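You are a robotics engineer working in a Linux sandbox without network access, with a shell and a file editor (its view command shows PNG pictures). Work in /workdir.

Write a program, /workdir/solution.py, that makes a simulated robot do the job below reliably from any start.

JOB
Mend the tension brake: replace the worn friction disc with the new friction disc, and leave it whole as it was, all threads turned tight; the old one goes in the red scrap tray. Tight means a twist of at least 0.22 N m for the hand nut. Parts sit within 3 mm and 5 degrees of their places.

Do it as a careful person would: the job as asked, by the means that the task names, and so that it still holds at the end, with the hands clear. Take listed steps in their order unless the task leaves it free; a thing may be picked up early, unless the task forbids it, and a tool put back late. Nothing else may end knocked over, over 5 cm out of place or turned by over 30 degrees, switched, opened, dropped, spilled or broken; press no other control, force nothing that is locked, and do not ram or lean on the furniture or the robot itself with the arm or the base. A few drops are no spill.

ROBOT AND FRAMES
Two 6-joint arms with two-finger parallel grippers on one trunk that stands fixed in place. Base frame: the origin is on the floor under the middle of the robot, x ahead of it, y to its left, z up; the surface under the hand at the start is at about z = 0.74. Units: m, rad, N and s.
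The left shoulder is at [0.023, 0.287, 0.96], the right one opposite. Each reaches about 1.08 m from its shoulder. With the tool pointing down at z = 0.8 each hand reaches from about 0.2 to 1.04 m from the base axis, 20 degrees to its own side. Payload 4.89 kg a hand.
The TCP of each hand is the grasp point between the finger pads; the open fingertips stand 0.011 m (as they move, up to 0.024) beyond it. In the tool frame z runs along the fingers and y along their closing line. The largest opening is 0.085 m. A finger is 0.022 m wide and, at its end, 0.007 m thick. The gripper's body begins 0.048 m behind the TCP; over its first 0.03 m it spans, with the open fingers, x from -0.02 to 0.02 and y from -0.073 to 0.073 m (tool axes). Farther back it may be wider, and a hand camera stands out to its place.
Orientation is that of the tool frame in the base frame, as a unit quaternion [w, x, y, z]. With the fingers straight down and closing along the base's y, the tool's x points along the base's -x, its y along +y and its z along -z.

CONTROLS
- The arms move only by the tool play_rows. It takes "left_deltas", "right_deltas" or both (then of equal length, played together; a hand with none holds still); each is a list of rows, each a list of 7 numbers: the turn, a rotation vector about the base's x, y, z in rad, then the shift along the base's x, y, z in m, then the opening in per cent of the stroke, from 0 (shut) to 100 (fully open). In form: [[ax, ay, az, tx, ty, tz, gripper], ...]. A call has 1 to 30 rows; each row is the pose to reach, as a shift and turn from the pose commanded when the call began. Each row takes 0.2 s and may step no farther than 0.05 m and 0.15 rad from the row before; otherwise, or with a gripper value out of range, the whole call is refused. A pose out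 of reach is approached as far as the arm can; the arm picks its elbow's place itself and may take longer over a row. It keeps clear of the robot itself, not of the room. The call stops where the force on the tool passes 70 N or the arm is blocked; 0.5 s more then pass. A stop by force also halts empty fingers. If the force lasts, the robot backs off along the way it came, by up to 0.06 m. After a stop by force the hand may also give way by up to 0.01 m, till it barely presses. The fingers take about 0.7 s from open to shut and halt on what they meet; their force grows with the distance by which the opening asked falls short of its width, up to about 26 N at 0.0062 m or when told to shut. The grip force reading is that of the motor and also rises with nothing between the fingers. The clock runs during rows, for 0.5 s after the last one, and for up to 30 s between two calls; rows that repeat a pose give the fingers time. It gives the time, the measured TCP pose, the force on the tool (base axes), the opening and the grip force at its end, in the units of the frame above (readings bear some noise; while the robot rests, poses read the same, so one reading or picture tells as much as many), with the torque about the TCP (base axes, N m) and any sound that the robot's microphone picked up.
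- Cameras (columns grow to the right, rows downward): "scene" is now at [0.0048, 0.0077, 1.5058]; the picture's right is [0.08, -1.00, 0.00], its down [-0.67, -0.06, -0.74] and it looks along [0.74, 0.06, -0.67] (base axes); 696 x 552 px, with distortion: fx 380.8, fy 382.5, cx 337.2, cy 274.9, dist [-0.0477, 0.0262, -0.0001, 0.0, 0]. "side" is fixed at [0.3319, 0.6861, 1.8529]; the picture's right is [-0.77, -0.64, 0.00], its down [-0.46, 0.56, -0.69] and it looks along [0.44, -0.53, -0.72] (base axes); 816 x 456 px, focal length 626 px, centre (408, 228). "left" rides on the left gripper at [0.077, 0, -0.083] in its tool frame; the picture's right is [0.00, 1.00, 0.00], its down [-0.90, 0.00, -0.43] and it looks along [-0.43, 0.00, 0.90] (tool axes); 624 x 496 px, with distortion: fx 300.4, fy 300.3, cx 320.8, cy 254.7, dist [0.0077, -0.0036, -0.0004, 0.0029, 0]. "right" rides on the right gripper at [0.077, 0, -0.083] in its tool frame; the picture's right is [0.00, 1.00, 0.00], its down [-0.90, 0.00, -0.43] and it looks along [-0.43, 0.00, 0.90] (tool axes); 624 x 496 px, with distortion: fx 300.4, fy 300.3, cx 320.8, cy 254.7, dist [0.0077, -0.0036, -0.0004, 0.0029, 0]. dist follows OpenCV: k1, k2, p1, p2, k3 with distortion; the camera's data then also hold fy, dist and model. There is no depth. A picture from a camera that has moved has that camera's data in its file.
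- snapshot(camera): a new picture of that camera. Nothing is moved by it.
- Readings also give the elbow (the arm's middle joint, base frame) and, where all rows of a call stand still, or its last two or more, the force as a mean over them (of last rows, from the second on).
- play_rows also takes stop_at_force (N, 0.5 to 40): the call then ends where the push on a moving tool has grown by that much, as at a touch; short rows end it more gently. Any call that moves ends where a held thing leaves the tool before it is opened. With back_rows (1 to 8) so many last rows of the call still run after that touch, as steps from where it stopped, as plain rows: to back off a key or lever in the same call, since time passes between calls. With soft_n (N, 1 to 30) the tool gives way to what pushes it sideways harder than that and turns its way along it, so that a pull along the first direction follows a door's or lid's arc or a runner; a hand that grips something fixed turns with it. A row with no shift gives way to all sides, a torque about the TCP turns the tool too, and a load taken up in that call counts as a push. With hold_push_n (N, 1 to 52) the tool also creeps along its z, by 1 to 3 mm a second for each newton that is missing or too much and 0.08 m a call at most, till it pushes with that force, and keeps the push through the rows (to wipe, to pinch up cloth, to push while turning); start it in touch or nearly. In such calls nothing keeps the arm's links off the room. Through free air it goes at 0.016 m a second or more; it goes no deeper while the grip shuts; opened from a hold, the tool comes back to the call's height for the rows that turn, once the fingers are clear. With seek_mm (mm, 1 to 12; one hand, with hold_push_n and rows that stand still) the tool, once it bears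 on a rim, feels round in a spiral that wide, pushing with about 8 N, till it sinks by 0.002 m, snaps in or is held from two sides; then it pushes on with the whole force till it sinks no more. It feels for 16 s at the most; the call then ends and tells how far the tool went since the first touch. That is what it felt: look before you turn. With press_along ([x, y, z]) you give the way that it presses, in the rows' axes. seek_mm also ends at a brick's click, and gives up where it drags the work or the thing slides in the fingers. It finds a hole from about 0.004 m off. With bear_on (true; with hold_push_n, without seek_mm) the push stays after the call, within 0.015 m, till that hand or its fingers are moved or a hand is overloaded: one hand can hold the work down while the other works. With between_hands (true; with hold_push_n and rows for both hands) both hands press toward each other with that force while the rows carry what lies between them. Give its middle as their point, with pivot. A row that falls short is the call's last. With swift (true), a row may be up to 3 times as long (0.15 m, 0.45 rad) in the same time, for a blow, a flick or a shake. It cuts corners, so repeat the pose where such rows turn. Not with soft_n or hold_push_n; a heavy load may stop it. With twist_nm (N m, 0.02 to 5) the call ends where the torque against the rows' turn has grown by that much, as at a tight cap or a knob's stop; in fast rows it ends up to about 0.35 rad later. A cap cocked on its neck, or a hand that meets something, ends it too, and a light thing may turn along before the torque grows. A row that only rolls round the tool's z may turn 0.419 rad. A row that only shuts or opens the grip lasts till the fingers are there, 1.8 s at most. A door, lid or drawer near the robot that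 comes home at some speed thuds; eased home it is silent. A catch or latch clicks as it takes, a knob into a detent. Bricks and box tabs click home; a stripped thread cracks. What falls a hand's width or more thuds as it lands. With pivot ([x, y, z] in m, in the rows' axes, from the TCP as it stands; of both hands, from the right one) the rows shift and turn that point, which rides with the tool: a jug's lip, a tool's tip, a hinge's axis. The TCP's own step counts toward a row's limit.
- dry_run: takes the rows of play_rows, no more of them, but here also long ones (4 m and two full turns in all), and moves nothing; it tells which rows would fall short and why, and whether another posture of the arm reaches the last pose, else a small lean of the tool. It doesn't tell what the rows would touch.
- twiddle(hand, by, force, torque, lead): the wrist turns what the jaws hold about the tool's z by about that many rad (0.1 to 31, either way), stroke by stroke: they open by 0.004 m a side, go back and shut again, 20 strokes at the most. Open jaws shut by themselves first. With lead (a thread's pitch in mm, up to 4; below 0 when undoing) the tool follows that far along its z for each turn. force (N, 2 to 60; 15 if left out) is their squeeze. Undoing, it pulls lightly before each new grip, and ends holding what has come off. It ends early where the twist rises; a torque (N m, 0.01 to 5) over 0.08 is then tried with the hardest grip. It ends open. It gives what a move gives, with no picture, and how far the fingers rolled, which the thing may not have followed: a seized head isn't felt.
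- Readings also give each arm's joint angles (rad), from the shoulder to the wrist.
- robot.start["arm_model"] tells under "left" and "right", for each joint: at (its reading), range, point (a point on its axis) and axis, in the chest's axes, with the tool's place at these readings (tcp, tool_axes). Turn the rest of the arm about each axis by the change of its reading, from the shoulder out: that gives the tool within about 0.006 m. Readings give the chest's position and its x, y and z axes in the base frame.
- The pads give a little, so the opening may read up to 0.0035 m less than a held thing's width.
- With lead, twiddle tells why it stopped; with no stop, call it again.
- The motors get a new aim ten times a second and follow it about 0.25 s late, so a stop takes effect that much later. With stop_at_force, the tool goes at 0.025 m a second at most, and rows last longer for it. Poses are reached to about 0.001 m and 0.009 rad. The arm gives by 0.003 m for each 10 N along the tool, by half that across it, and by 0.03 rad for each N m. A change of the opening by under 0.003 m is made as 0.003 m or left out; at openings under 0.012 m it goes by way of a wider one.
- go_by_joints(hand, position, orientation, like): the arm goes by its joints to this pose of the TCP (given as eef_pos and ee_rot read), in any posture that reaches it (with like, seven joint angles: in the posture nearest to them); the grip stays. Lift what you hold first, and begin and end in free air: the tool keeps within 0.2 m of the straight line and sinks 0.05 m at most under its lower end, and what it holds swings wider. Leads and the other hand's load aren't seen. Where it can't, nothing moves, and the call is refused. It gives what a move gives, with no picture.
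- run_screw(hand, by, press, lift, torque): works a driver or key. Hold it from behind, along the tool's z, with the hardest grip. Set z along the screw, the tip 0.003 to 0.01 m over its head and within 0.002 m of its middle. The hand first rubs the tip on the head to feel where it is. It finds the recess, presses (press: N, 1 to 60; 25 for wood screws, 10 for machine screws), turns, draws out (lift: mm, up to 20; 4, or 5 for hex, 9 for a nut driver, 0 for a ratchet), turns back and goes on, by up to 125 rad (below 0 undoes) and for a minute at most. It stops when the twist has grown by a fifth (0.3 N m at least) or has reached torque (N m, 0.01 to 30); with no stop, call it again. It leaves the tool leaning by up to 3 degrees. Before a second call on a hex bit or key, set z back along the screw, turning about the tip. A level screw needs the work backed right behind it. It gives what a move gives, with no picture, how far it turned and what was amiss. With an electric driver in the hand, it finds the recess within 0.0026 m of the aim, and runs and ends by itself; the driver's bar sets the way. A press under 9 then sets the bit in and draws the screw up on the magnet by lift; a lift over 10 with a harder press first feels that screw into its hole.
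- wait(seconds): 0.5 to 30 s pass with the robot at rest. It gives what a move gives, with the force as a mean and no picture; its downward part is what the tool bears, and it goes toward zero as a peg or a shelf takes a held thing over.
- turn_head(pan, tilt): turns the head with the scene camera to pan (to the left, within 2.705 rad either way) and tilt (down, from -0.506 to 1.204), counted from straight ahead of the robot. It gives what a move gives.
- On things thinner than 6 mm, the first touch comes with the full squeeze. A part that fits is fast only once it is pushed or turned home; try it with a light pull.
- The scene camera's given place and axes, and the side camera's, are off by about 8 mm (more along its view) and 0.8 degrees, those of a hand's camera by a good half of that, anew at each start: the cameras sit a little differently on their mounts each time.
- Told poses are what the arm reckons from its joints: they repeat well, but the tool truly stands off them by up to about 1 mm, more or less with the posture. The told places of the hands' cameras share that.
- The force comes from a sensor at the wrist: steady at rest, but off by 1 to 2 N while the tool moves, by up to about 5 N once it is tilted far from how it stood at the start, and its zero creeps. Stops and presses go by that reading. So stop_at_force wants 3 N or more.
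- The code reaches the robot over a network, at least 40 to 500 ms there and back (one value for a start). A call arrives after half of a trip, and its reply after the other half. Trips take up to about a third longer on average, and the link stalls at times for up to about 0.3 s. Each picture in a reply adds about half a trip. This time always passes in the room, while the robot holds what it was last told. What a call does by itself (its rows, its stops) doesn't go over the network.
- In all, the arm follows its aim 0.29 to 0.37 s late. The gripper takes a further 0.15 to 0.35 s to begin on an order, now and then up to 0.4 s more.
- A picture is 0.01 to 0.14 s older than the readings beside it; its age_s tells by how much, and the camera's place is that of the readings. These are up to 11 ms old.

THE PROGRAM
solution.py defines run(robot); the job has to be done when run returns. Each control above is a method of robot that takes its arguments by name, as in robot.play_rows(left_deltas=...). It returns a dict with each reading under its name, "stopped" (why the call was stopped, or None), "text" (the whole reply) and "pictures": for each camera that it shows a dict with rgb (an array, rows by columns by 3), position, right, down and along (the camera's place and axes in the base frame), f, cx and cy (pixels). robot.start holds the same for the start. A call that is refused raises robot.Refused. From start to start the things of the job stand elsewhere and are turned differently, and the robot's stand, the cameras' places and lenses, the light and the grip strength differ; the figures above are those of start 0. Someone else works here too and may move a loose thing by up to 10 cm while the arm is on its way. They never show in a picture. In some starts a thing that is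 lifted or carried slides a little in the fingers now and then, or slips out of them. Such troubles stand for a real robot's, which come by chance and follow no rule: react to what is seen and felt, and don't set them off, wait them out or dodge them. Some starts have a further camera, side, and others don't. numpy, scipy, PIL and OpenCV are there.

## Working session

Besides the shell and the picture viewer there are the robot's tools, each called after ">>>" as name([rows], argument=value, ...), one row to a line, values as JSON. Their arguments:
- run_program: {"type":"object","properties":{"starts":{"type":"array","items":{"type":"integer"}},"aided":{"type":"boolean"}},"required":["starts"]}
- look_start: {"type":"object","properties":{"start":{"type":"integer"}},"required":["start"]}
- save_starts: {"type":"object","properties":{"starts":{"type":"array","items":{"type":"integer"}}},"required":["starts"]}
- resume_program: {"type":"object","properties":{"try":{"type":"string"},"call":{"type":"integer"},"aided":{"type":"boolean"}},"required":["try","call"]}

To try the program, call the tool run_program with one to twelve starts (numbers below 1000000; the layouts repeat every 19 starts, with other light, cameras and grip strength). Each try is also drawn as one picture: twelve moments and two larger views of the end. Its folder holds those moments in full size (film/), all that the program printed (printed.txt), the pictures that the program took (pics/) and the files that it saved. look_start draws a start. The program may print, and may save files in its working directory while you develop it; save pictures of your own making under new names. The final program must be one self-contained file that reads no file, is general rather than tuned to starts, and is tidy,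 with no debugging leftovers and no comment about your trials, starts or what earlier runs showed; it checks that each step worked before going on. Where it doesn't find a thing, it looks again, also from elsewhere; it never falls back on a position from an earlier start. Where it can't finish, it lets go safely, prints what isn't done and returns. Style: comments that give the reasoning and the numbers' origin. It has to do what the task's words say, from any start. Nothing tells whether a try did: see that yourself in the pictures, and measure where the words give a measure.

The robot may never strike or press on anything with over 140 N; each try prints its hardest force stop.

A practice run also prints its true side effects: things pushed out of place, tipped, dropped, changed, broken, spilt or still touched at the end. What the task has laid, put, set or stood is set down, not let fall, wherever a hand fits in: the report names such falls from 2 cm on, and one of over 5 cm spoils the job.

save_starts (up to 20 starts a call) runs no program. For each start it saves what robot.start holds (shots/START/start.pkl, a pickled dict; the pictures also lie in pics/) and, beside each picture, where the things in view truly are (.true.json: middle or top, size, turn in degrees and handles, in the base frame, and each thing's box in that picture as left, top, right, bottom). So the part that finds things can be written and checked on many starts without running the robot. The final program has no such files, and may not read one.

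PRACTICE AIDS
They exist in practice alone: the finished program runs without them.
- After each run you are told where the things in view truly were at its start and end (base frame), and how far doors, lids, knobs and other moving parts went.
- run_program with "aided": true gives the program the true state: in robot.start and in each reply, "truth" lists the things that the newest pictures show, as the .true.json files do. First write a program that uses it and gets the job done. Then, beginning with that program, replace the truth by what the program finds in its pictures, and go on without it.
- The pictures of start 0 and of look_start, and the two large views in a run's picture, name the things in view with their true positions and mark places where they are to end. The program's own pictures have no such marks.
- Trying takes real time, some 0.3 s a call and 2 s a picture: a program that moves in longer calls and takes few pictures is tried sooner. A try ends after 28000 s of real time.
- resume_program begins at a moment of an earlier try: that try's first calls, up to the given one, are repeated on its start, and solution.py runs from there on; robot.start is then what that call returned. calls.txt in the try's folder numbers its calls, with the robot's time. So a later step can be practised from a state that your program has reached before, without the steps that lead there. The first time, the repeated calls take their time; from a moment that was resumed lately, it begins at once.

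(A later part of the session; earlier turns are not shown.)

>>> run_program(starts=[110,112,113,114,115,116,117,118,119,120,121,122], aided=false)

```text
start 110: the program ran to its end; ended at 629 s after 255 calls; force stops 0; side effects: none; picture: runs/028_start110/film.png
truly, at the start (base frame, m): new friction disc middle [0.851, 0.307, 0.766], turned -2.0 degrees; brake drum middle [0.78, 0.05, 0.804], turned -90.0 degrees; pressure plate middle [0.78, 0.026, 0.827], turned -90.0 degrees; brake spring middle [0.78, 0.05, 0.851], turned -90.0 degrees; thrust collar middle [0.78, 0.05, 0.872], turned -90.0 degrees; hand nut middle [0.78, 0.05, 0.889], turned -90.0 degrees; red scrap tray top [0.87, -0.25, 0.745], turned -90.0 degrees
truly, at the end (base frame, m): new friction disc middle [0.78, 0.05, 0.784], turned -2.0 degrees; brake drum middle [0.78, 0.05, 0.804], turned -89.0 degrees; pressure plate middle [0.78, 0.026, 0.827], turned -90.0 degrees; brake spring middle [0.781, 0.05, 0.851], turned -90.0 degrees; thrust collar middle [0.78, 0.05, 0.872], turned -90.0 degrees; hand nut middle [0.78, 0.05, 0.889], turned -174.0 degrees; worn friction disc middle [0.869, -0.252, 0.749], turned -90.0 degrees; red scrap tray top [0.87, -0.25, 0.745], turned -90.0 degrees
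hand nut tightened to 0.35 N m
done: the new disc is in, the brake is closed, the worn disc is in the tray

start 112: the program ran to its end; ended at 697 s after 258 calls; force stops 0; side effects: none; picture: runs/028_start112/film.png
truly, at the start (base frame, m): new friction disc middle [0.791, 0.2, 0.766], turned 4.0 degrees; brake drum middle [0.78, -0.05, 0.804], turned -90.0 degrees; pressure plate middle [0.78, -0.074, 0.827], turned -90.0 degrees; brake spring middle [0.78, -0.05, 0.851], turned -90.0 degrees; thrust collar middle [0.78, -0.05, 0.872], turned -90.0 degrees; hand nut middle [0.78, -0.05, 0.889], turned -90.0 degrees; red scrap tray top [0.87, -0.35, 0.745], turned -90.0 degrees; disc peg middle [0.791, 0.2, 0.758], turned -86.0 degrees
truly, at the end (base frame, m): new friction disc middle [0.78, -0.05, 0.784], turned 4.0 degrees; brake drum middle [0.78, -0.05, 0.804], turned -90.0 degrees; pressure plate middle [0.78, -0.074, 0.827], turned -90.0 degrees; brake spring middle [0.78, -0.05, 0.851], turned -90.0 degrees; thrust collar middle [0.78, -0.05, 0.872], turned -91.0 degrees; hand nut middle [0.78, -0.05, 0.889], turned -177.0 degrees; worn friction disc middle [0.869, -0.348, 0.749], turned -90.0 degrees; red scrap tray top [0.87, -0.35, 0.745], turned -90.0 degrees
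hand nut tightened to 0.39 N m
done: the new disc is in, the brake is closed, the worn disc is in the tray

start 113: the program ran to its end; ended at 630 s after 270 calls; force stops 0; side effects: none; picture: runs/028_start113/film.png
truly, at the start (base frame, m): new friction disc middle [0.745, 0.236, 0.766], turned -37.0 degrees; brake drum middle [0.78, 0.05, 0.804], turned -90.0 degrees; pressure plate middle [0.78, 0.026, 0.827], turned -90.0 degrees; brake spring middle [0.78, 0.05, 0.851], turned -90.0 degrees; thrust collar middle [0.78, 0.05, 0.872], turned -90.0 degrees; hand nut middle [0.78, 0.05, 0.889], turned -90.0 degrees; red scrap tray top [0.87, -0.25, 0.745], turned -90.0 degrees; disc peg middle [0.745, 0.236, 0.758], turned -127.0 degrees
truly, at the end (base frame, m): new friction disc middle [0.78, 0.05, 0.784], turned -37.0 degrees; brake drum middle [0.78, 0.05, 0.804], turned -90.0 degrees; pressure plate middle [0.781, 0.026, 0.827], turned -89.0 degrees; brake spring middle [0.781, 0.05, 0.851], turned -90.0 degrees; thrust collar middle [0.78, 0.05, 0.872], turned -90.0 degrees; hand nut middle [0.78, 0.05, 0.889], turned 35.0 degrees; worn friction disc middle [0.868, -0.251, 0.749], turned -90.0 degrees; red scrap tray top [0.87, -0.25, 0.745], turned -90.0 degrees
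hand nut tightened to 0.36 N m
done: the new disc is in, the brake is closed, the worn disc is in the tray

start 114: the program ran to its end; ended at 635 s after 253 calls; force stops 0; side effects: none; picture: runs/028_start114/film.png
truly, at the start (base frame, m): new friction disc middle [0.903, 0.238, 0.766], turned 31.0 degrees; brake drum middle [0.78, -0.05, 0.804], turned -90.0 degrees; pressure plate middle [0.78, -0.074, 0.827], turned -90.0 degrees; brake spring middle [0.78, -0.05, 0.851], turned -90.0 degrees; thrust collar middle [0.78, -0.05, 0.872], turned -90.0 degrees; hand nut middle [0.78, -0.05, 0.889], turned -90.0 degrees; red scrap tray top [0.87, -0.35, 0.745], turned -90.0 degrees
truly, at the end (base frame, m): new friction disc middle [0.78, -0.05, 0.784], turned 31.0 degrees; brake drum middle [0.78, -0.05, 0.804], turned -90.0 degrees; pressure plate middle [0.781, -0.074, 0.827], turned -89.0 degrees; brake spring middle [0.779, -0.05, 0.851], turned -90.0 degrees; thrust collar middle [0.78, -0.05, 0.872], turned -90.0 degrees; hand nut middle [0.78, -0.05, 0.889], turned -172.0 degrees; worn friction disc middle [0.868, -0.352, 0.749], turned -90.0 degrees; red scrap tray top [0.87, -0.35, 0.745], turned -90.0 degrees
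hand nut tightened to 0.36 N m
done: the new disc is in, the brake is closed, the worn disc is in the tray

start 115: the program ran to its end; ended at 664 s after 254 calls; force stops 0; side effects: none; picture: runs/028_start115/film.png
truly, at the start (base frame, m): new friction disc middle [0.942, 0.38, 0.766], turned -39.0 degrees; brake drum middle [0.83, 0.1, 0.804], turned -90.0 degrees; pressure plate middle [0.83, 0.076, 0.827], turned -90.0 degrees; brake spring middle [0.83, 0.1, 0.851], turned -90.0 degrees; thrust collar middle [0.83, 0.1, 0.872], turned -90.0 degrees; hand nut middle [0.83, 0.1, 0.889], turned -90.0 degrees; red scrap tray top [0.92, -0.2, 0.745], turned -90.0 degrees
truly, at the end (base frame, m): new friction disc middle [0.83, 0.1, 0.784], turned -39.0 degrees; brake drum middle [0.83, 0.1, 0.804], turned -90.0 degrees; pressure plate middle [0.83, 0.076, 0.827], turned -91.0 degrees; brake spring middle [0.83, 0.1, 0.851], turned -103.0 degrees; thrust collar middle [0.83, 0.1, 0.872], turned -90.0 degrees; hand nut middle [0.83, 0.1, 0.889], turned -175.0 degrees; worn friction disc middle [0.918, -0.201, 0.749], turned -90.0 degrees; red scrap tray top [0.92, -0.2, 0.745], turned -90.0 degrees
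hand nut tightened to 0.38 N m
done: the new disc is in, the brake is closed, the worn disc is in the tray

start 116: the program ran to its end; ended at 669 s after 281 calls; force stops 0; side effects: none; picture: runs/028_start116/film.png
truly, at the start (base frame, m): new friction disc middle [0.848, 0.423, 0.766], turned 28.0 degrees; brake drum middle [0.88, 0.15, 0.804], turned -90.0 degrees; pressure plate middle [0.88, 0.126, 0.827], turned -90.0 degrees; brake spring middle [0.88, 0.15, 0.851], turned -90.0 degrees; thrust collar middle [0.88, 0.15, 0.872], turned -90.0 degrees; hand nut middle [0.88, 0.15, 0.889], turned -90.0 degrees; red scrap tray top [0.97, -0.15, 0.745], turned -90.0 degrees
truly, at the end (base frame, m): new friction disc middle [0.88, 0.15, 0.784], turned 28.0 degrees; brake drum middle [0.88, 0.15, 0.804], turned -82.0 degrees; pressure plate middle [0.88, 0.126, 0.827], turned -89.0 degrees; brake spring middle [0.879, 0.15, 0.851], turned -90.0 degrees; thrust collar middle [0.88, 0.15, 0.872], turned -97.0 degrees; hand nut middle [0.88, 0.15, 0.889], turned 174.0 degrees; worn friction disc middle [0.967, -0.151, 0.749], turned -90.0 degrees; red scrap tray top [0.97, -0.15, 0.745], turned -90.0 degrees
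the brake drum has slid in the fingers; trying again
hand nut tightened to 0.36 N m
done: the new disc is in, the brake is closed, the worn disc is in the tray

start 117: the program ran to its end; ended at 663 s after 270 calls; force stops 0; side effects: none; picture: runs/028_start117/film.png
truly, at the start (base frame, m): new friction disc middle [0.755, 0.201, 0.766], turned -16.0 degrees; brake drum middle [0.78, 0.05, 0.804], turned -90.0 degrees; pressure plate middle [0.78, 0.026, 0.827], turned -90.0 degrees; brake spring middle [0.78, 0.05, 0.851], turned -90.0 degrees; thrust collar middle [0.78, 0.05, 0.872], turned -90.0 degrees; hand nut middle [0.78, 0.05, 0.889], turned -90.0 degrees; red scrap tray top [0.87, -0.25, 0.745], turned -90.0 degrees; disc peg middle [0.755, 0.201, 0.758], turned -106.0 degrees
truly, at the end (base frame, m): new friction disc middle [0.78, 0.05, 0.784], turned -16.0 degrees; brake drum middle [0.78, 0.05, 0.804], turned -90.0 degrees; pressure plate middle [0.781, 0.026, 0.827], turned -89.0 degrees; brake spring middle [0.78, 0.05, 0.851], turned -84.0 degrees; thrust collar middle [0.78, 0.05, 0.872], turned -90.0 degrees; hand nut middle [0.78, 0.05, 0.889], turned -172.0 degrees; worn friction disc middle [0.867, -0.251, 0.749], turned -83.0 degrees; red scrap tray top [0.87, -0.25, 0.745], turned -90.0 degrees
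the hand nut slipped out of the fingers; trying again
hand nut tightened to 0.35 N m
done: the new disc is in, the brake is closed, the worn disc is in the tray

start 118: the program ran to its end; ended at 602 s after 257 calls; force stops 0; side effects: none; picture: runs/028_start118/film.png
truly, at the start (base frame, m): new friction disc middle [0.731, 0.309, 0.766], turned -40.0 degrees; brake drum middle [0.78, 0.05, 0.804], turned -90.0 degrees; pressure plate middle [0.78, 0.026, 0.827], turned -90.0 degrees; brake spring middle [0.78, 0.05, 0.851], turned -90.0 degrees; thrust collar middle [0.78, 0.05, 0.872], turned -90.0 degrees; hand nut middle [0.78, 0.05, 0.889], turned -90.0 degrees; red scrap tray top [0.87, -0.25, 0.745], turned -90.0 degrees; disc peg middle [0.731, 0.309, 0.758], turned -130.0 degrees
truly, at the end (base frame, m): new friction disc middle [0.78, 0.05, 0.784], turned -40.0 degrees; brake drum middle [0.78, 0.05, 0.804], turned -90.0 degrees; pressure plate middle [0.78, 0.026, 0.827], turned -90.0 degrees; brake spring middle [0.781, 0.05, 0.851], turned -90.0 degrees; thrust collar middle [0.78, 0.05, 0.872], turned -90.0 degrees; hand nut middle [0.78, 0.05, 0.889], turned 135.0 degrees; worn friction disc middle [0.87, -0.251, 0.749], turned -90.0 degrees; red scrap tray top [0.87, -0.25, 0.745], turned -90.0 degrees
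hand nut tightened to 0.37 N m
done: the new disc is in, the brake is closed, the worn disc is in the tray

start 119: the program ran to its end; ended at 617 s after 254 calls; force stops 0; side effects: none; picture: runs/028_start119/film.png
truly, at the start (base frame, m): new friction disc middle [0.78, 0.164, 0.766], turned 36.0 degrees; brake drum middle [0.78, 0.0, 0.804], turned -90.0 degrees; pressure plate middle [0.78, -0.024, 0.827], turned -90.0 degrees; brake spring middle [0.78, 0.0, 0.851], turned -90.0 degrees; thrust collar middle [0.78, 0.0, 0.872], turned -90.0 degrees; hand nut middle [0.78, 0.0, 0.889], turned -90.0 degrees; red scrap tray top [0.87, -0.3, 0.745], turned -90.0 degrees
truly, at the end (base frame, m): new friction disc middle [0.78, 0.0, 0.784], turned 36.0 degrees; brake drum middle [0.78, 0.0, 0.804], turned -90.0 degrees; pressure plate middle [0.78, -0.024, 0.827], turned -91.0 degrees; brake spring middle [0.781, 0.0, 0.851], turned -90.0 degrees; thrust collar middle [0.78, 0.0, 0.872], turned -90.0 degrees; hand nut middle [0.78, 0.0, 0.889], turned -177.0 degrees; worn friction disc middle [0.867, -0.3, 0.749], turned -90.0 degrees; red scrap tray top [0.87, -0.3, 0.745], turned -90.0 degrees
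hand nut tightened to 0.45 N m
done: the new disc is in, the brake is closed, the worn disc is in the tray

start 120: the program ran to its end; ended at 606 s after 263 calls; force stops 0; side effects: none; picture: runs/028_start120/film.png
truly, at the start (base frame, m): new friction disc middle [0.88, 0.221, 0.766], turned -18.0 degrees; brake drum middle [0.78, -0.05, 0.804], turned -90.0 degrees; pressure plate middle [0.78, -0.074, 0.827], turned -90.0 degrees; brake spring middle [0.78, -0.05, 0.851], turned -90.0 degrees; thrust collar middle [0.78, -0.05, 0.872], turned -90.0 degrees; hand nut middle [0.78, -0.05, 0.889], turned -90.0 degrees; red scrap tray top [0.87, -0.35, 0.745], turned -90.0 degrees
truly, at the end (base frame, m): new friction disc middle [0.78, -0.05, 0.784], turned -15.0 degrees; brake drum middle [0.78, -0.05, 0.804], turned -90.0 degrees; pressure plate middle [0.781, -0.074, 0.827], turned -90.0 degrees; brake spring middle [0.78, -0.05, 0.851], turned -81.0 degrees; thrust collar middle [0.78, -0.05, 0.872], turned -90.0 degrees; hand nut middle [0.78, -0.05, 0.889], turned -176.0 degrees; worn friction disc middle [0.866, -0.35, 0.749], turned -90.0 degrees; red scrap tray top [0.87, -0.35, 0.745], turned -90.0 degrees
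hand nut tightened to 0.41 N m
done: the new disc is in, the brake is closed, the worn disc is in the tray

start 121: the program ran to its end; ended at 587 s after 255 calls; force stops 0; side effects: none; picture: runs/028_start121/film.png
truly, at the start (base frame, m): new friction disc middle [0.902, 0.291, 0.766], turned -14.0 degrees; brake drum middle [0.83, 0.15, 0.804], turned -90.0 degrees; pressure plate middle [0.83, 0.126, 0.827], turned -90.0 degrees; brake spring middle [0.83, 0.15, 0.851], turned -90.0 degrees; thrust collar middle [0.83, 0.15, 0.872], turned -90.0 degrees; hand nut middle [0.83, 0.15, 0.889], turned -90.0 degrees; red scrap tray top [0.92, -0.15, 0.745], turned -90.0 degrees
truly, at the end (base frame, m): new friction disc middle [0.83, 0.15, 0.784], turned -14.0 degrees; brake drum middle [0.83, 0.15, 0.804], turned -89.0 degrees; pressure plate middle [0.831, 0.126, 0.827], turned -90.0 degrees; brake spring middle [0.831, 0.15, 0.851], turned -90.0 degrees; thrust collar middle [0.83, 0.15, 0.872], turned -90.0 degrees; hand nut middle [0.83, 0.15, 0.889], turned -174.0 degrees; worn friction disc middle [0.918, -0.149, 0.749], turned -90.0 degrees; red scrap tray top [0.92, -0.15, 0.745], turned -90.0 degrees
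hand nut tightened to 0.38 N m
done: the new disc is in, the brake is closed, the worn disc is in the tray

start 122: the program ran to its end; ended at 586 s after 258 calls; force stops 0; side effects: none; picture: runs/028_start122/film.png
truly, at the start (base frame, m): new friction disc middle [0.755, 0.324, 0.766], turned -5.0 degrees; brake drum middle [0.78, 0.15, 0.804], turned -90.0 degrees; pressure plate middle [0.78, 0.126, 0.827], turned -90.0 degrees; brake spring middle [0.78, 0.15, 0.851], turned -90.0 degrees; thrust collar middle [0.78, 0.15, 0.872], turned -90.0 degrees; hand nut middle [0.78, 0.15, 0.889], turned -90.0 degrees; red scrap tray top [0.87, -0.15, 0.745], turned -90.0 degrees; disc peg middle [0.755, 0.324, 0.758], turned -95.0 degrees
truly, at the end (base frame, m): new friction disc middle [0.78, 0.15, 0.784], turned -6.0 degrees; brake drum middle [0.78, 0.15, 0.804], turned -90.0 degrees; pressure plate middle [0.78, 0.126, 0.827], turned -90.0 degrees; brake spring middle [0.78, 0.15, 0.851], turned -90.0 degrees; thrust collar middle [0.78, 0.15, 0.872], turned -90.0 degrees; hand nut middle [0.78, 0.15, 0.889], turned -179.0 degrees; worn friction disc middle [0.868, -0.151, 0.749], turned -90.0 degrees; red scrap tray top [0.87, -0.15, 0.745], turned -90.0 degrees
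hand nut tightened to 0.35 N m
done: the new disc is in, the brake is closed, the worn disc is in the tray
```

View /workdir/runs/028_start117/film.png

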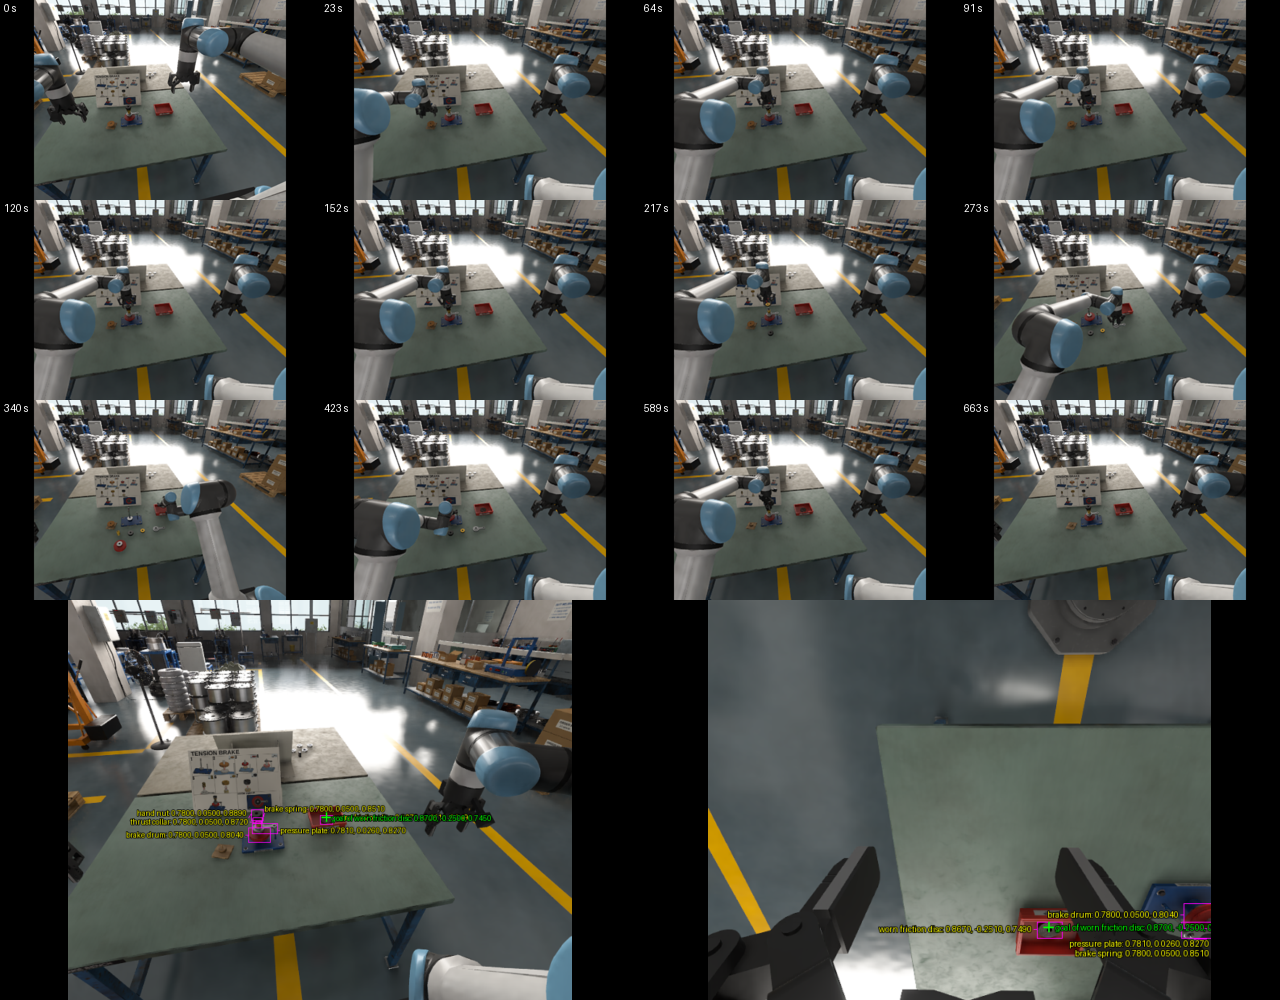

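>>> run_program(starts=[123,124,125,126,127,128,129,130,131,132,133,134], aided=false)

```text
start 123: the program ran to its end; ended at 617 s after 262 calls; force stops 0; side effects: none; picture: runs/029_start123/film.png
truly, at the start (base frame, m): new friction disc middle [0.8, 0.258, 0.766], turned -34.0 degrees; brake drum middle [0.78, -0.05, 0.804], turned -90.0 degrees; pressure plate middle [0.78, -0.074, 0.827], turned -90.0 degrees; brake spring middle [0.78, -0.05, 0.851], turned -90.0 degrees; thrust collar middle [0.78, -0.05, 0.872], turned -90.0 degrees; hand nut middle [0.78, -0.05, 0.889], turned -90.0 degrees; red scrap tray top [0.87, -0.35, 0.745], turned -90.0 degrees; scrap tray middle [0.87, -0.35, 0.757], turned -90.0 degrees
truly, at the end (base frame, m): new friction disc middle [0.78, -0.05, 0.784], turned -34.0 degrees; brake drum middle [0.78, -0.05, 0.804], turned -89.0 degrees; pressure plate middle [0.781, -0.074, 0.827], turned -90.0 degrees; brake spring middle [0.78, -0.05, 0.851], turned -90.0 degrees; thrust collar middle [0.78, -0.05, 0.872], turned -90.0 degrees; hand nut middle [0.78, -0.05, 0.889], turned -174.0 degrees; worn friction disc middle [0.866, -0.35, 0.749], turned -90.0 degrees; red scrap tray top [0.87, -0.35, 0.745], turned -90.0 degrees
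hand nut tightened to 0.41 N m
done: the new disc is in, the brake is closed, the worn disc is in the tray

start 124: the program ran to its end; ended at 654 s after 293 calls; force stops 0; side effects: none; picture: runs/029_start124/film.png
truly, at the start (base frame, m): new friction disc middle [0.833, 0.24, 0.766], turned 21.0 degrees; brake drum middle [0.78, -0.05, 0.804], turned -90.0 degrees; pressure plate middle [0.78, -0.074, 0.827], turned -90.0 degrees; brake spring middle [0.78, -0.05, 0.851], turned -90.0 degrees; thrust collar middle [0.78, -0.05, 0.872], turned -90.0 degrees; hand nut middle [0.78, -0.05, 0.889], turned -90.0 degrees; red scrap tray top [0.87, -0.35, 0.745], turned -90.0 degrees; scrap tray middle [0.87, -0.35, 0.757], turned -90.0 degrees
truly, at the end (base frame, m): new friction disc middle [0.78, -0.05, 0.784], turned 21.0 degrees; brake drum middle [0.78, -0.05, 0.804], turned -90.0 degrees; pressure plate middle [0.781, -0.074, 0.827], turned -89.0 degrees; brake spring middle [0.78, -0.05, 0.851], turned -90.0 degrees; thrust collar middle [0.78, -0.05, 0.872], turned -90.0 degrees; hand nut middle [0.78, -0.05, 0.889], turned -176.0 degrees; worn friction disc middle [0.868, -0.352, 0.749], turned -90.0 degrees; red scrap tray top [0.87, -0.35, 0.745], turned -90.0 degrees
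the fingers shut to 0 mm, not on the pressure plate; trying again
the hand nut has not taken the thread; trying again
hand nut tightened to 0.36 N m
done: the new disc is in, the brake is closed, the worn disc is in the tray

start 125: the program ran to its end; ended at 584 s after 251 calls; force stops 0; side effects: none; picture: runs/029_start125/film.png
truly, at the start (base frame, m): new friction disc middle [0.788, 0.291, 0.766], turned -9.0 degrees; brake drum middle [0.78, 0.0, 0.804], turned -90.0 degrees; pressure plate middle [0.78, -0.024, 0.827], turned -90.0 degrees; brake spring middle [0.78, 0.0, 0.851], turned -90.0 degrees; thrust collar middle [0.78, 0.0, 0.872], turned -90.0 degrees; hand nut middle [0.78, 0.0, 0.889], turned -90.0 degrees; red scrap tray top [0.87, -0.3, 0.745], turned -90.0 degrees
truly, at the end (base frame, m): new friction disc middle [0.78, 0.0, 0.784], turned -9.0 degrees; brake drum middle [0.78, 0.0, 0.804], turned -90.0 degrees; pressure plate middle [0.781, -0.024, 0.827], turned -89.0 degrees; brake spring middle [0.78, 0.0, 0.851], turned -90.0 degrees; thrust collar middle [0.78, 0.0, 0.872], turned -90.0 degrees; hand nut middle [0.78, 0.0, 0.889], turned -171.0 degrees; worn friction disc middle [0.867, -0.3, 0.749], turned -90.0 degrees; red scrap tray top [0.87, -0.3, 0.745], turned -90.0 degrees
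hand nut tightened to 0.34 N m
done: the new disc is in, the brake is closed, the worn disc is in the tray

start 126: the program ran to its end; ended at 669 s after 254 calls; force stops 0; side effects: none; picture: runs/029_start126/film.png
truly, at the start (base frame, m): new friction disc middle [0.81, 0.197, 0.766], turned -8.0 degrees; brake drum middle [0.78, 0.05, 0.804], turned -90.0 degrees; pressure plate middle [0.78, 0.026, 0.827], turned -90.0 degrees; brake spring middle [0.78, 0.05, 0.851], turned -90.0 degrees; thrust collar middle [0.78, 0.05, 0.872], turned -90.0 degrees; hand nut middle [0.78, 0.05, 0.889], turned -90.0 degrees; red scrap tray top [0.87, -0.25, 0.745], turned -90.0 degrees
truly, at the end (base frame, m): new friction disc middle [0.78, 0.05, 0.784], turned -8.0 degrees; brake drum middle [0.78, 0.05, 0.804], turned -90.0 degrees; pressure plate middle [0.781, 0.026, 0.827], turned -89.0 degrees; brake spring middle [0.78, 0.05, 0.851], turned -90.0 degrees; thrust collar middle [0.78, 0.05, 0.872], turned -90.0 degrees; hand nut middle [0.78, 0.05, 0.889], turned -175.0 degrees; worn friction disc middle [0.867, -0.25, 0.749], turned -90.0 degrees; red scrap tray top [0.87, -0.25, 0.745], turned -90.0 degrees
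hand nut tightened to 0.40 N m
done: the new disc is in, the brake is closed, the worn disc is in the tray

start 127: the program ran to its end; ended at 622 s after 267 calls; force stops 0; side effects: none; picture: runs/029_start127/film.png
truly, at the start (base frame, m): new friction disc middle [0.888, 0.159, 0.766], turned -16.0 degrees; brake drum middle [0.78, -0.05, 0.804], turned -90.0 degrees; pressure plate middle [0.78, -0.074, 0.827], turned -90.0 degrees; brake spring middle [0.78, -0.05, 0.851], turned -90.0 degrees; thrust collar middle [0.78, -0.05, 0.872], turned -90.0 degrees; hand nut middle [0.78, -0.05, 0.889], turned -90.0 degrees; red scrap tray top [0.87, -0.35, 0.745], turned -90.0 degrees
truly, at the end (base frame, m): new friction disc middle [0.78, -0.05, 0.784], turned -16.0 degrees; brake drum middle [0.78, -0.05, 0.804], turned -90.0 degrees; pressure plate middle [0.781, -0.074, 0.827], turned -90.0 degrees; brake spring middle [0.78, -0.05, 0.851], turned -81.0 degrees; thrust collar middle [0.78, -0.05, 0.872], turned -90.0 degrees; hand nut middle [0.78, -0.05, 0.889], turned -174.0 degrees; worn friction disc middle [0.868, -0.35, 0.749], turned -89.0 degrees; red scrap tray top [0.87, -0.35, 0.745], turned -90.0 degrees
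the fingers shut to 0 mm, not on the brake spring; trying again
hand nut tightened to 0.34 N m
done: the new disc is in, the brake is closed, the worn disc is in the tray

start 128: the program ran to its end; ended at 596 s after 263 calls; force stops 0; side effects: none; picture: runs/029_start128/film.png
truly, at the start (base frame, m): new friction disc middle [0.769, 0.205, 0.766], turned 16.0 degrees; brake drum middle [0.78, -0.05, 0.804], turned -90.0 degrees; pressure plate middle [0.78, -0.074, 0.827], turned -90.0 degrees; brake spring middle [0.78, -0.05, 0.851], turned -90.0 degrees; thrust collar middle [0.78, -0.05, 0.872], turned -90.0 degrees; hand nut middle [0.78, -0.05, 0.889], turned -90.0 degrees; red scrap tray top [0.87, -0.35, 0.745], turned -90.0 degrees; disc peg middle [0.769, 0.205, 0.758], turned -74.0 degrees
truly, at the end (base frame, m): new friction disc middle [0.78, -0.05, 0.784], turned 16.0 degrees; brake drum middle [0.78, -0.05, 0.804], turned -90.0 degrees; pressure plate middle [0.78, -0.074, 0.827], turned -90.0 degrees; brake spring middle [0.781, -0.051, 0.851], turned -89.0 degrees; thrust collar middle [0.78, -0.05, 0.872], turned -90.0 degrees; hand nut middle [0.78, -0.05, 0.889], turned -174.0 degrees; worn friction disc middle [0.867, -0.352, 0.749], turned -90.0 degrees; red scrap tray top [0.87, -0.35, 0.745], turned -90.0 degrees
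hand nut tightened to 0.34 N m
done: the new disc is in, the brake is closed, the worn disc is in the tray

start 129: the program ran to its end; ended at 683 s after 254 calls; force stops 0; side effects: none; picture: runs/029_start129/film.png
truly, at the start (base frame, m): new friction disc middle [0.851, 0.307, 0.766], turned -2.0 degrees; brake drum middle [0.78, 0.05, 0.804], turned -90.0 degrees; pressure plate middle [0.78, 0.026, 0.827], turned -90.0 degrees; brake spring middle [0.78, 0.05, 0.851], turned -90.0 degrees; thrust collar middle [0.78, 0.05, 0.872], turned -90.0 degrees; hand nut middle [0.78, 0.05, 0.889], turned -90.0 degrees; red scrap tray top [0.87, -0.25, 0.745], turned -90.0 degrees; scrap tray middle [0.87, -0.25, 0.757], turned -90.0 degrees
truly, at the end (base frame, m): new friction disc middle [0.78, 0.05, 0.784], turned -2.0 degrees; brake drum middle [0.78, 0.05, 0.804], turned -89.0 degrees; pressure plate middle [0.78, 0.026, 0.827], turned -91.0 degrees; brake spring middle [0.78, 0.051, 0.851], turned -90.0 degrees; thrust collar middle [0.78, 0.05, 0.872], turned -90.0 degrees; hand nut middle [0.78, 0.05, 0.889], turned -173.0 degrees; worn friction disc middle [0.866, -0.249, 0.749], turned -98.0 degrees; red scrap tray top [0.87, -0.25, 0.745], turned -90.0 degrees
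hand nut tightened to 0.40 N m
done: the new disc is in, the brake is closed, the worn disc is in the tray

start 130: the program ran to its end; ended at 594 s after 261 calls; force stops 0; side effects: none; picture: runs/029_start130/film.png
truly, at the start (base frame, m): new friction disc middle [0.933, 0.235, 0.766], turned 31.0 degrees; brake drum middle [0.78, 0.05, 0.804], turned -90.0 degrees; pressure plate middle [0.78, 0.026, 0.827], turned -90.0 degrees; brake spring middle [0.78, 0.05, 0.851], turned -90.0 degrees; thrust collar middle [0.78, 0.05, 0.872], turned -90.0 degrees; hand nut middle [0.78, 0.05, 0.889], turned -90.0 degrees; red scrap tray top [0.87, -0.25, 0.745], turned -90.0 degrees
truly, at the end (base frame, m): new friction disc middle [0.78, 0.05, 0.784], turned 30.0 degrees; brake drum middle [0.78, 0.05, 0.804], turned -90.0 degrees; pressure plate middle [0.78, 0.026, 0.827], turned -89.0 degrees; brake spring middle [0.78, 0.05, 0.851], turned -91.0 degrees; thrust collar middle [0.78, 0.05, 0.872], turned -90.0 degrees; hand nut middle [0.78, 0.05, 0.889], turned -179.0 degrees; worn friction disc middle [0.866, -0.251, 0.749], turned -89.0 degrees; red scrap tray top [0.87, -0.25, 0.745], turned -90.0 degrees
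hand nut tightened to 0.42 N m
done: the new disc is in, the brake is closed, the worn disc is in the tray

start 131: the program ran to its end; ended at 657 s after 255 calls; force stops 0; side effects: none; picture: runs/029_start131/film.png
truly, at the start (base frame, m): new friction disc middle [0.791, 0.2, 0.766], turned 4.0 degrees; brake drum middle [0.78, -0.05, 0.804], turned -90.0 degrees; pressure plate middle [0.78, -0.074, 0.827], turned -90.0 degrees; brake spring middle [0.78, -0.05, 0.851], turned -90.0 degrees; thrust collar middle [0.78, -0.05, 0.872], turned -90.0 degrees; hand nut middle [0.78, -0.05, 0.889], turned -90.0 degrees; red scrap tray top [0.87, -0.35, 0.745], turned -90.0 degrees; disc peg middle [0.791, 0.2, 0.758], turned -86.0 degrees
truly, at the end (base frame, m): new friction disc middle [0.78, -0.05, 0.784], turned 4.0 degrees; brake drum middle [0.78, -0.05, 0.804], turned -90.0 degrees; pressure plate middle [0.781, -0.074, 0.827], turned -89.0 degrees; brake spring middle [0.781, -0.051, 0.851], turned -90.0 degrees; thrust collar middle [0.78, -0.05, 0.872], turned -90.0 degrees; hand nut middle [0.78, -0.05, 0.889], turned -175.0 degrees; worn friction disc middle [0.867, -0.349, 0.749], turned -90.0 degrees; red scrap tray top [0.87, -0.35, 0.745], turned -90.0 degrees
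hand nut tightened to 0.39 N m
done: the new disc is in, the brake is closed, the worn disc is in the tray

start 132: the program ran to its end; ended at 665 s after 284 calls; force stops 0; side effects: none; picture: runs/029_start132/film.png
truly, at the start (base frame, m): new friction disc middle [0.745, 0.236, 0.766], turned -37.0 degrees; brake drum middle [0.78, 0.05, 0.804], turned -90.0 degrees; pressure plate middle [0.78, 0.026, 0.827], turned -90.0 degrees; brake spring middle [0.78, 0.05, 0.851], turned -90.0 degrees; thrust collar middle [0.78, 0.05, 0.872], turned -90.0 degrees; hand nut middle [0.78, 0.05, 0.889], turned -90.0 degrees; red scrap tray top [0.87, -0.25, 0.745], turned -90.0 degrees; scrap tray middle [0.87, -0.25, 0.757], turned -90.0 degrees
truly, at the end (base frame, m): new friction disc middle [0.78, 0.05, 0.784], turned -37.0 degrees; brake drum middle [0.78, 0.05, 0.804], turned -90.0 degrees; pressure plate middle [0.78, 0.026, 0.827], turned -89.0 degrees; brake spring middle [0.78, 0.05, 0.851], turned -90.0 degrees; thrust collar middle [0.78, 0.05, 0.872], turned -97.0 degrees; hand nut middle [0.78, 0.05, 0.889], turned -177.0 degrees; worn friction disc middle [0.867, -0.252, 0.749], turned -90.0 degrees; red scrap tray top [0.87, -0.25, 0.745], turned -90.0 degrees
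the brake drum slipped out of the fingers; trying again
the brake drum slipped out of the fingers; trying again
hand nut tightened to 0.43 N m
done: the new disc is in, the brake is closed, the worn disc is in the tray

start 133: the program ran to its end; ended at 590 s after 258 calls; force stops 0; side effects: none; picture: runs/029_start133/film.png
truly, at the start (base frame, m): new friction disc middle [0.903, 0.238, 0.766], turned 31.0 degrees; brake drum middle [0.78, -0.05, 0.804], turned -90.0 degrees; pressure plate middle [0.78, -0.074, 0.827], turned -90.0 degrees; brake spring middle [0.78, -0.05, 0.851], turned -90.0 degrees; thrust collar middle [0.78, -0.05, 0.872], turned -90.0 degrees; hand nut middle [0.78, -0.05, 0.889], turned -90.0 degrees; red scrap tray top [0.87, -0.35, 0.745], turned -90.0 degrees; scrap tray middle [0.87, -0.35, 0.757], turned -90.0 degrees
truly, at the end (base frame, m): new friction disc middle [0.78, -0.05, 0.784], turned 30.0 degrees; brake drum middle [0.78, -0.05, 0.804], turned -90.0 degrees; pressure plate middle [0.781, -0.074, 0.827], turned -89.0 degrees; brake spring middle [0.78, -0.051, 0.851], turned -90.0 degrees; thrust collar middle [0.78, -0.05, 0.872], turned -90.0 degrees; hand nut middle [0.78, -0.05, 0.889], turned -173.0 degrees; worn friction disc middle [0.869, -0.349, 0.749], turned -90.0 degrees; red scrap tray top [0.87, -0.35, 0.745], turned -90.0 degrees
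hand nut tightened to 0.37 N m
done: the new disc is in, the brake is closed, the worn disc is in the tray

start 134: the program ran to its end; ended at 596 s after 259 calls; force stops 0; side effects: none; picture: runs/029_start134/film.png
truly, at the start (base frame, m): new friction disc middle [0.942, 0.38, 0.766], turned -39.0 degrees; brake drum middle [0.83, 0.1, 0.804], turned -90.0 degrees; pressure plate middle [0.83, 0.076, 0.827], turned -90.0 degrees; brake spring middle [0.83, 0.1, 0.851], turned -90.0 degrees; thrust collar middle [0.83, 0.1, 0.872], turned -90.0 degrees; hand nut middle [0.83, 0.1, 0.889], turned -90.0 degrees; red scrap tray top [0.92, -0.2, 0.745], turned -90.0 degrees
truly, at the end (base frame, m): new friction disc middle [0.83, 0.1, 0.784], turned -39.0 degrees; brake drum middle [0.83, 0.1, 0.804], turned -90.0 degrees; pressure plate middle [0.831, 0.076, 0.827], turned -89.0 degrees; brake spring middle [0.83, 0.1, 0.851], turned -90.0 degrees; thrust collar middle [0.83, 0.1, 0.872], turned -90.0 degrees; hand nut middle [0.83, 0.1, 0.889], turned -177.0 degrees; worn friction disc middle [0.916, -0.201, 0.749], turned -89.0 degrees; red scrap tray top [0.92, -0.2, 0.745], turned -90.0 degrees
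hand nut tightened to 0.38 N m
done: the new disc is in, the brake is closed, the worn disc is in the tray
```

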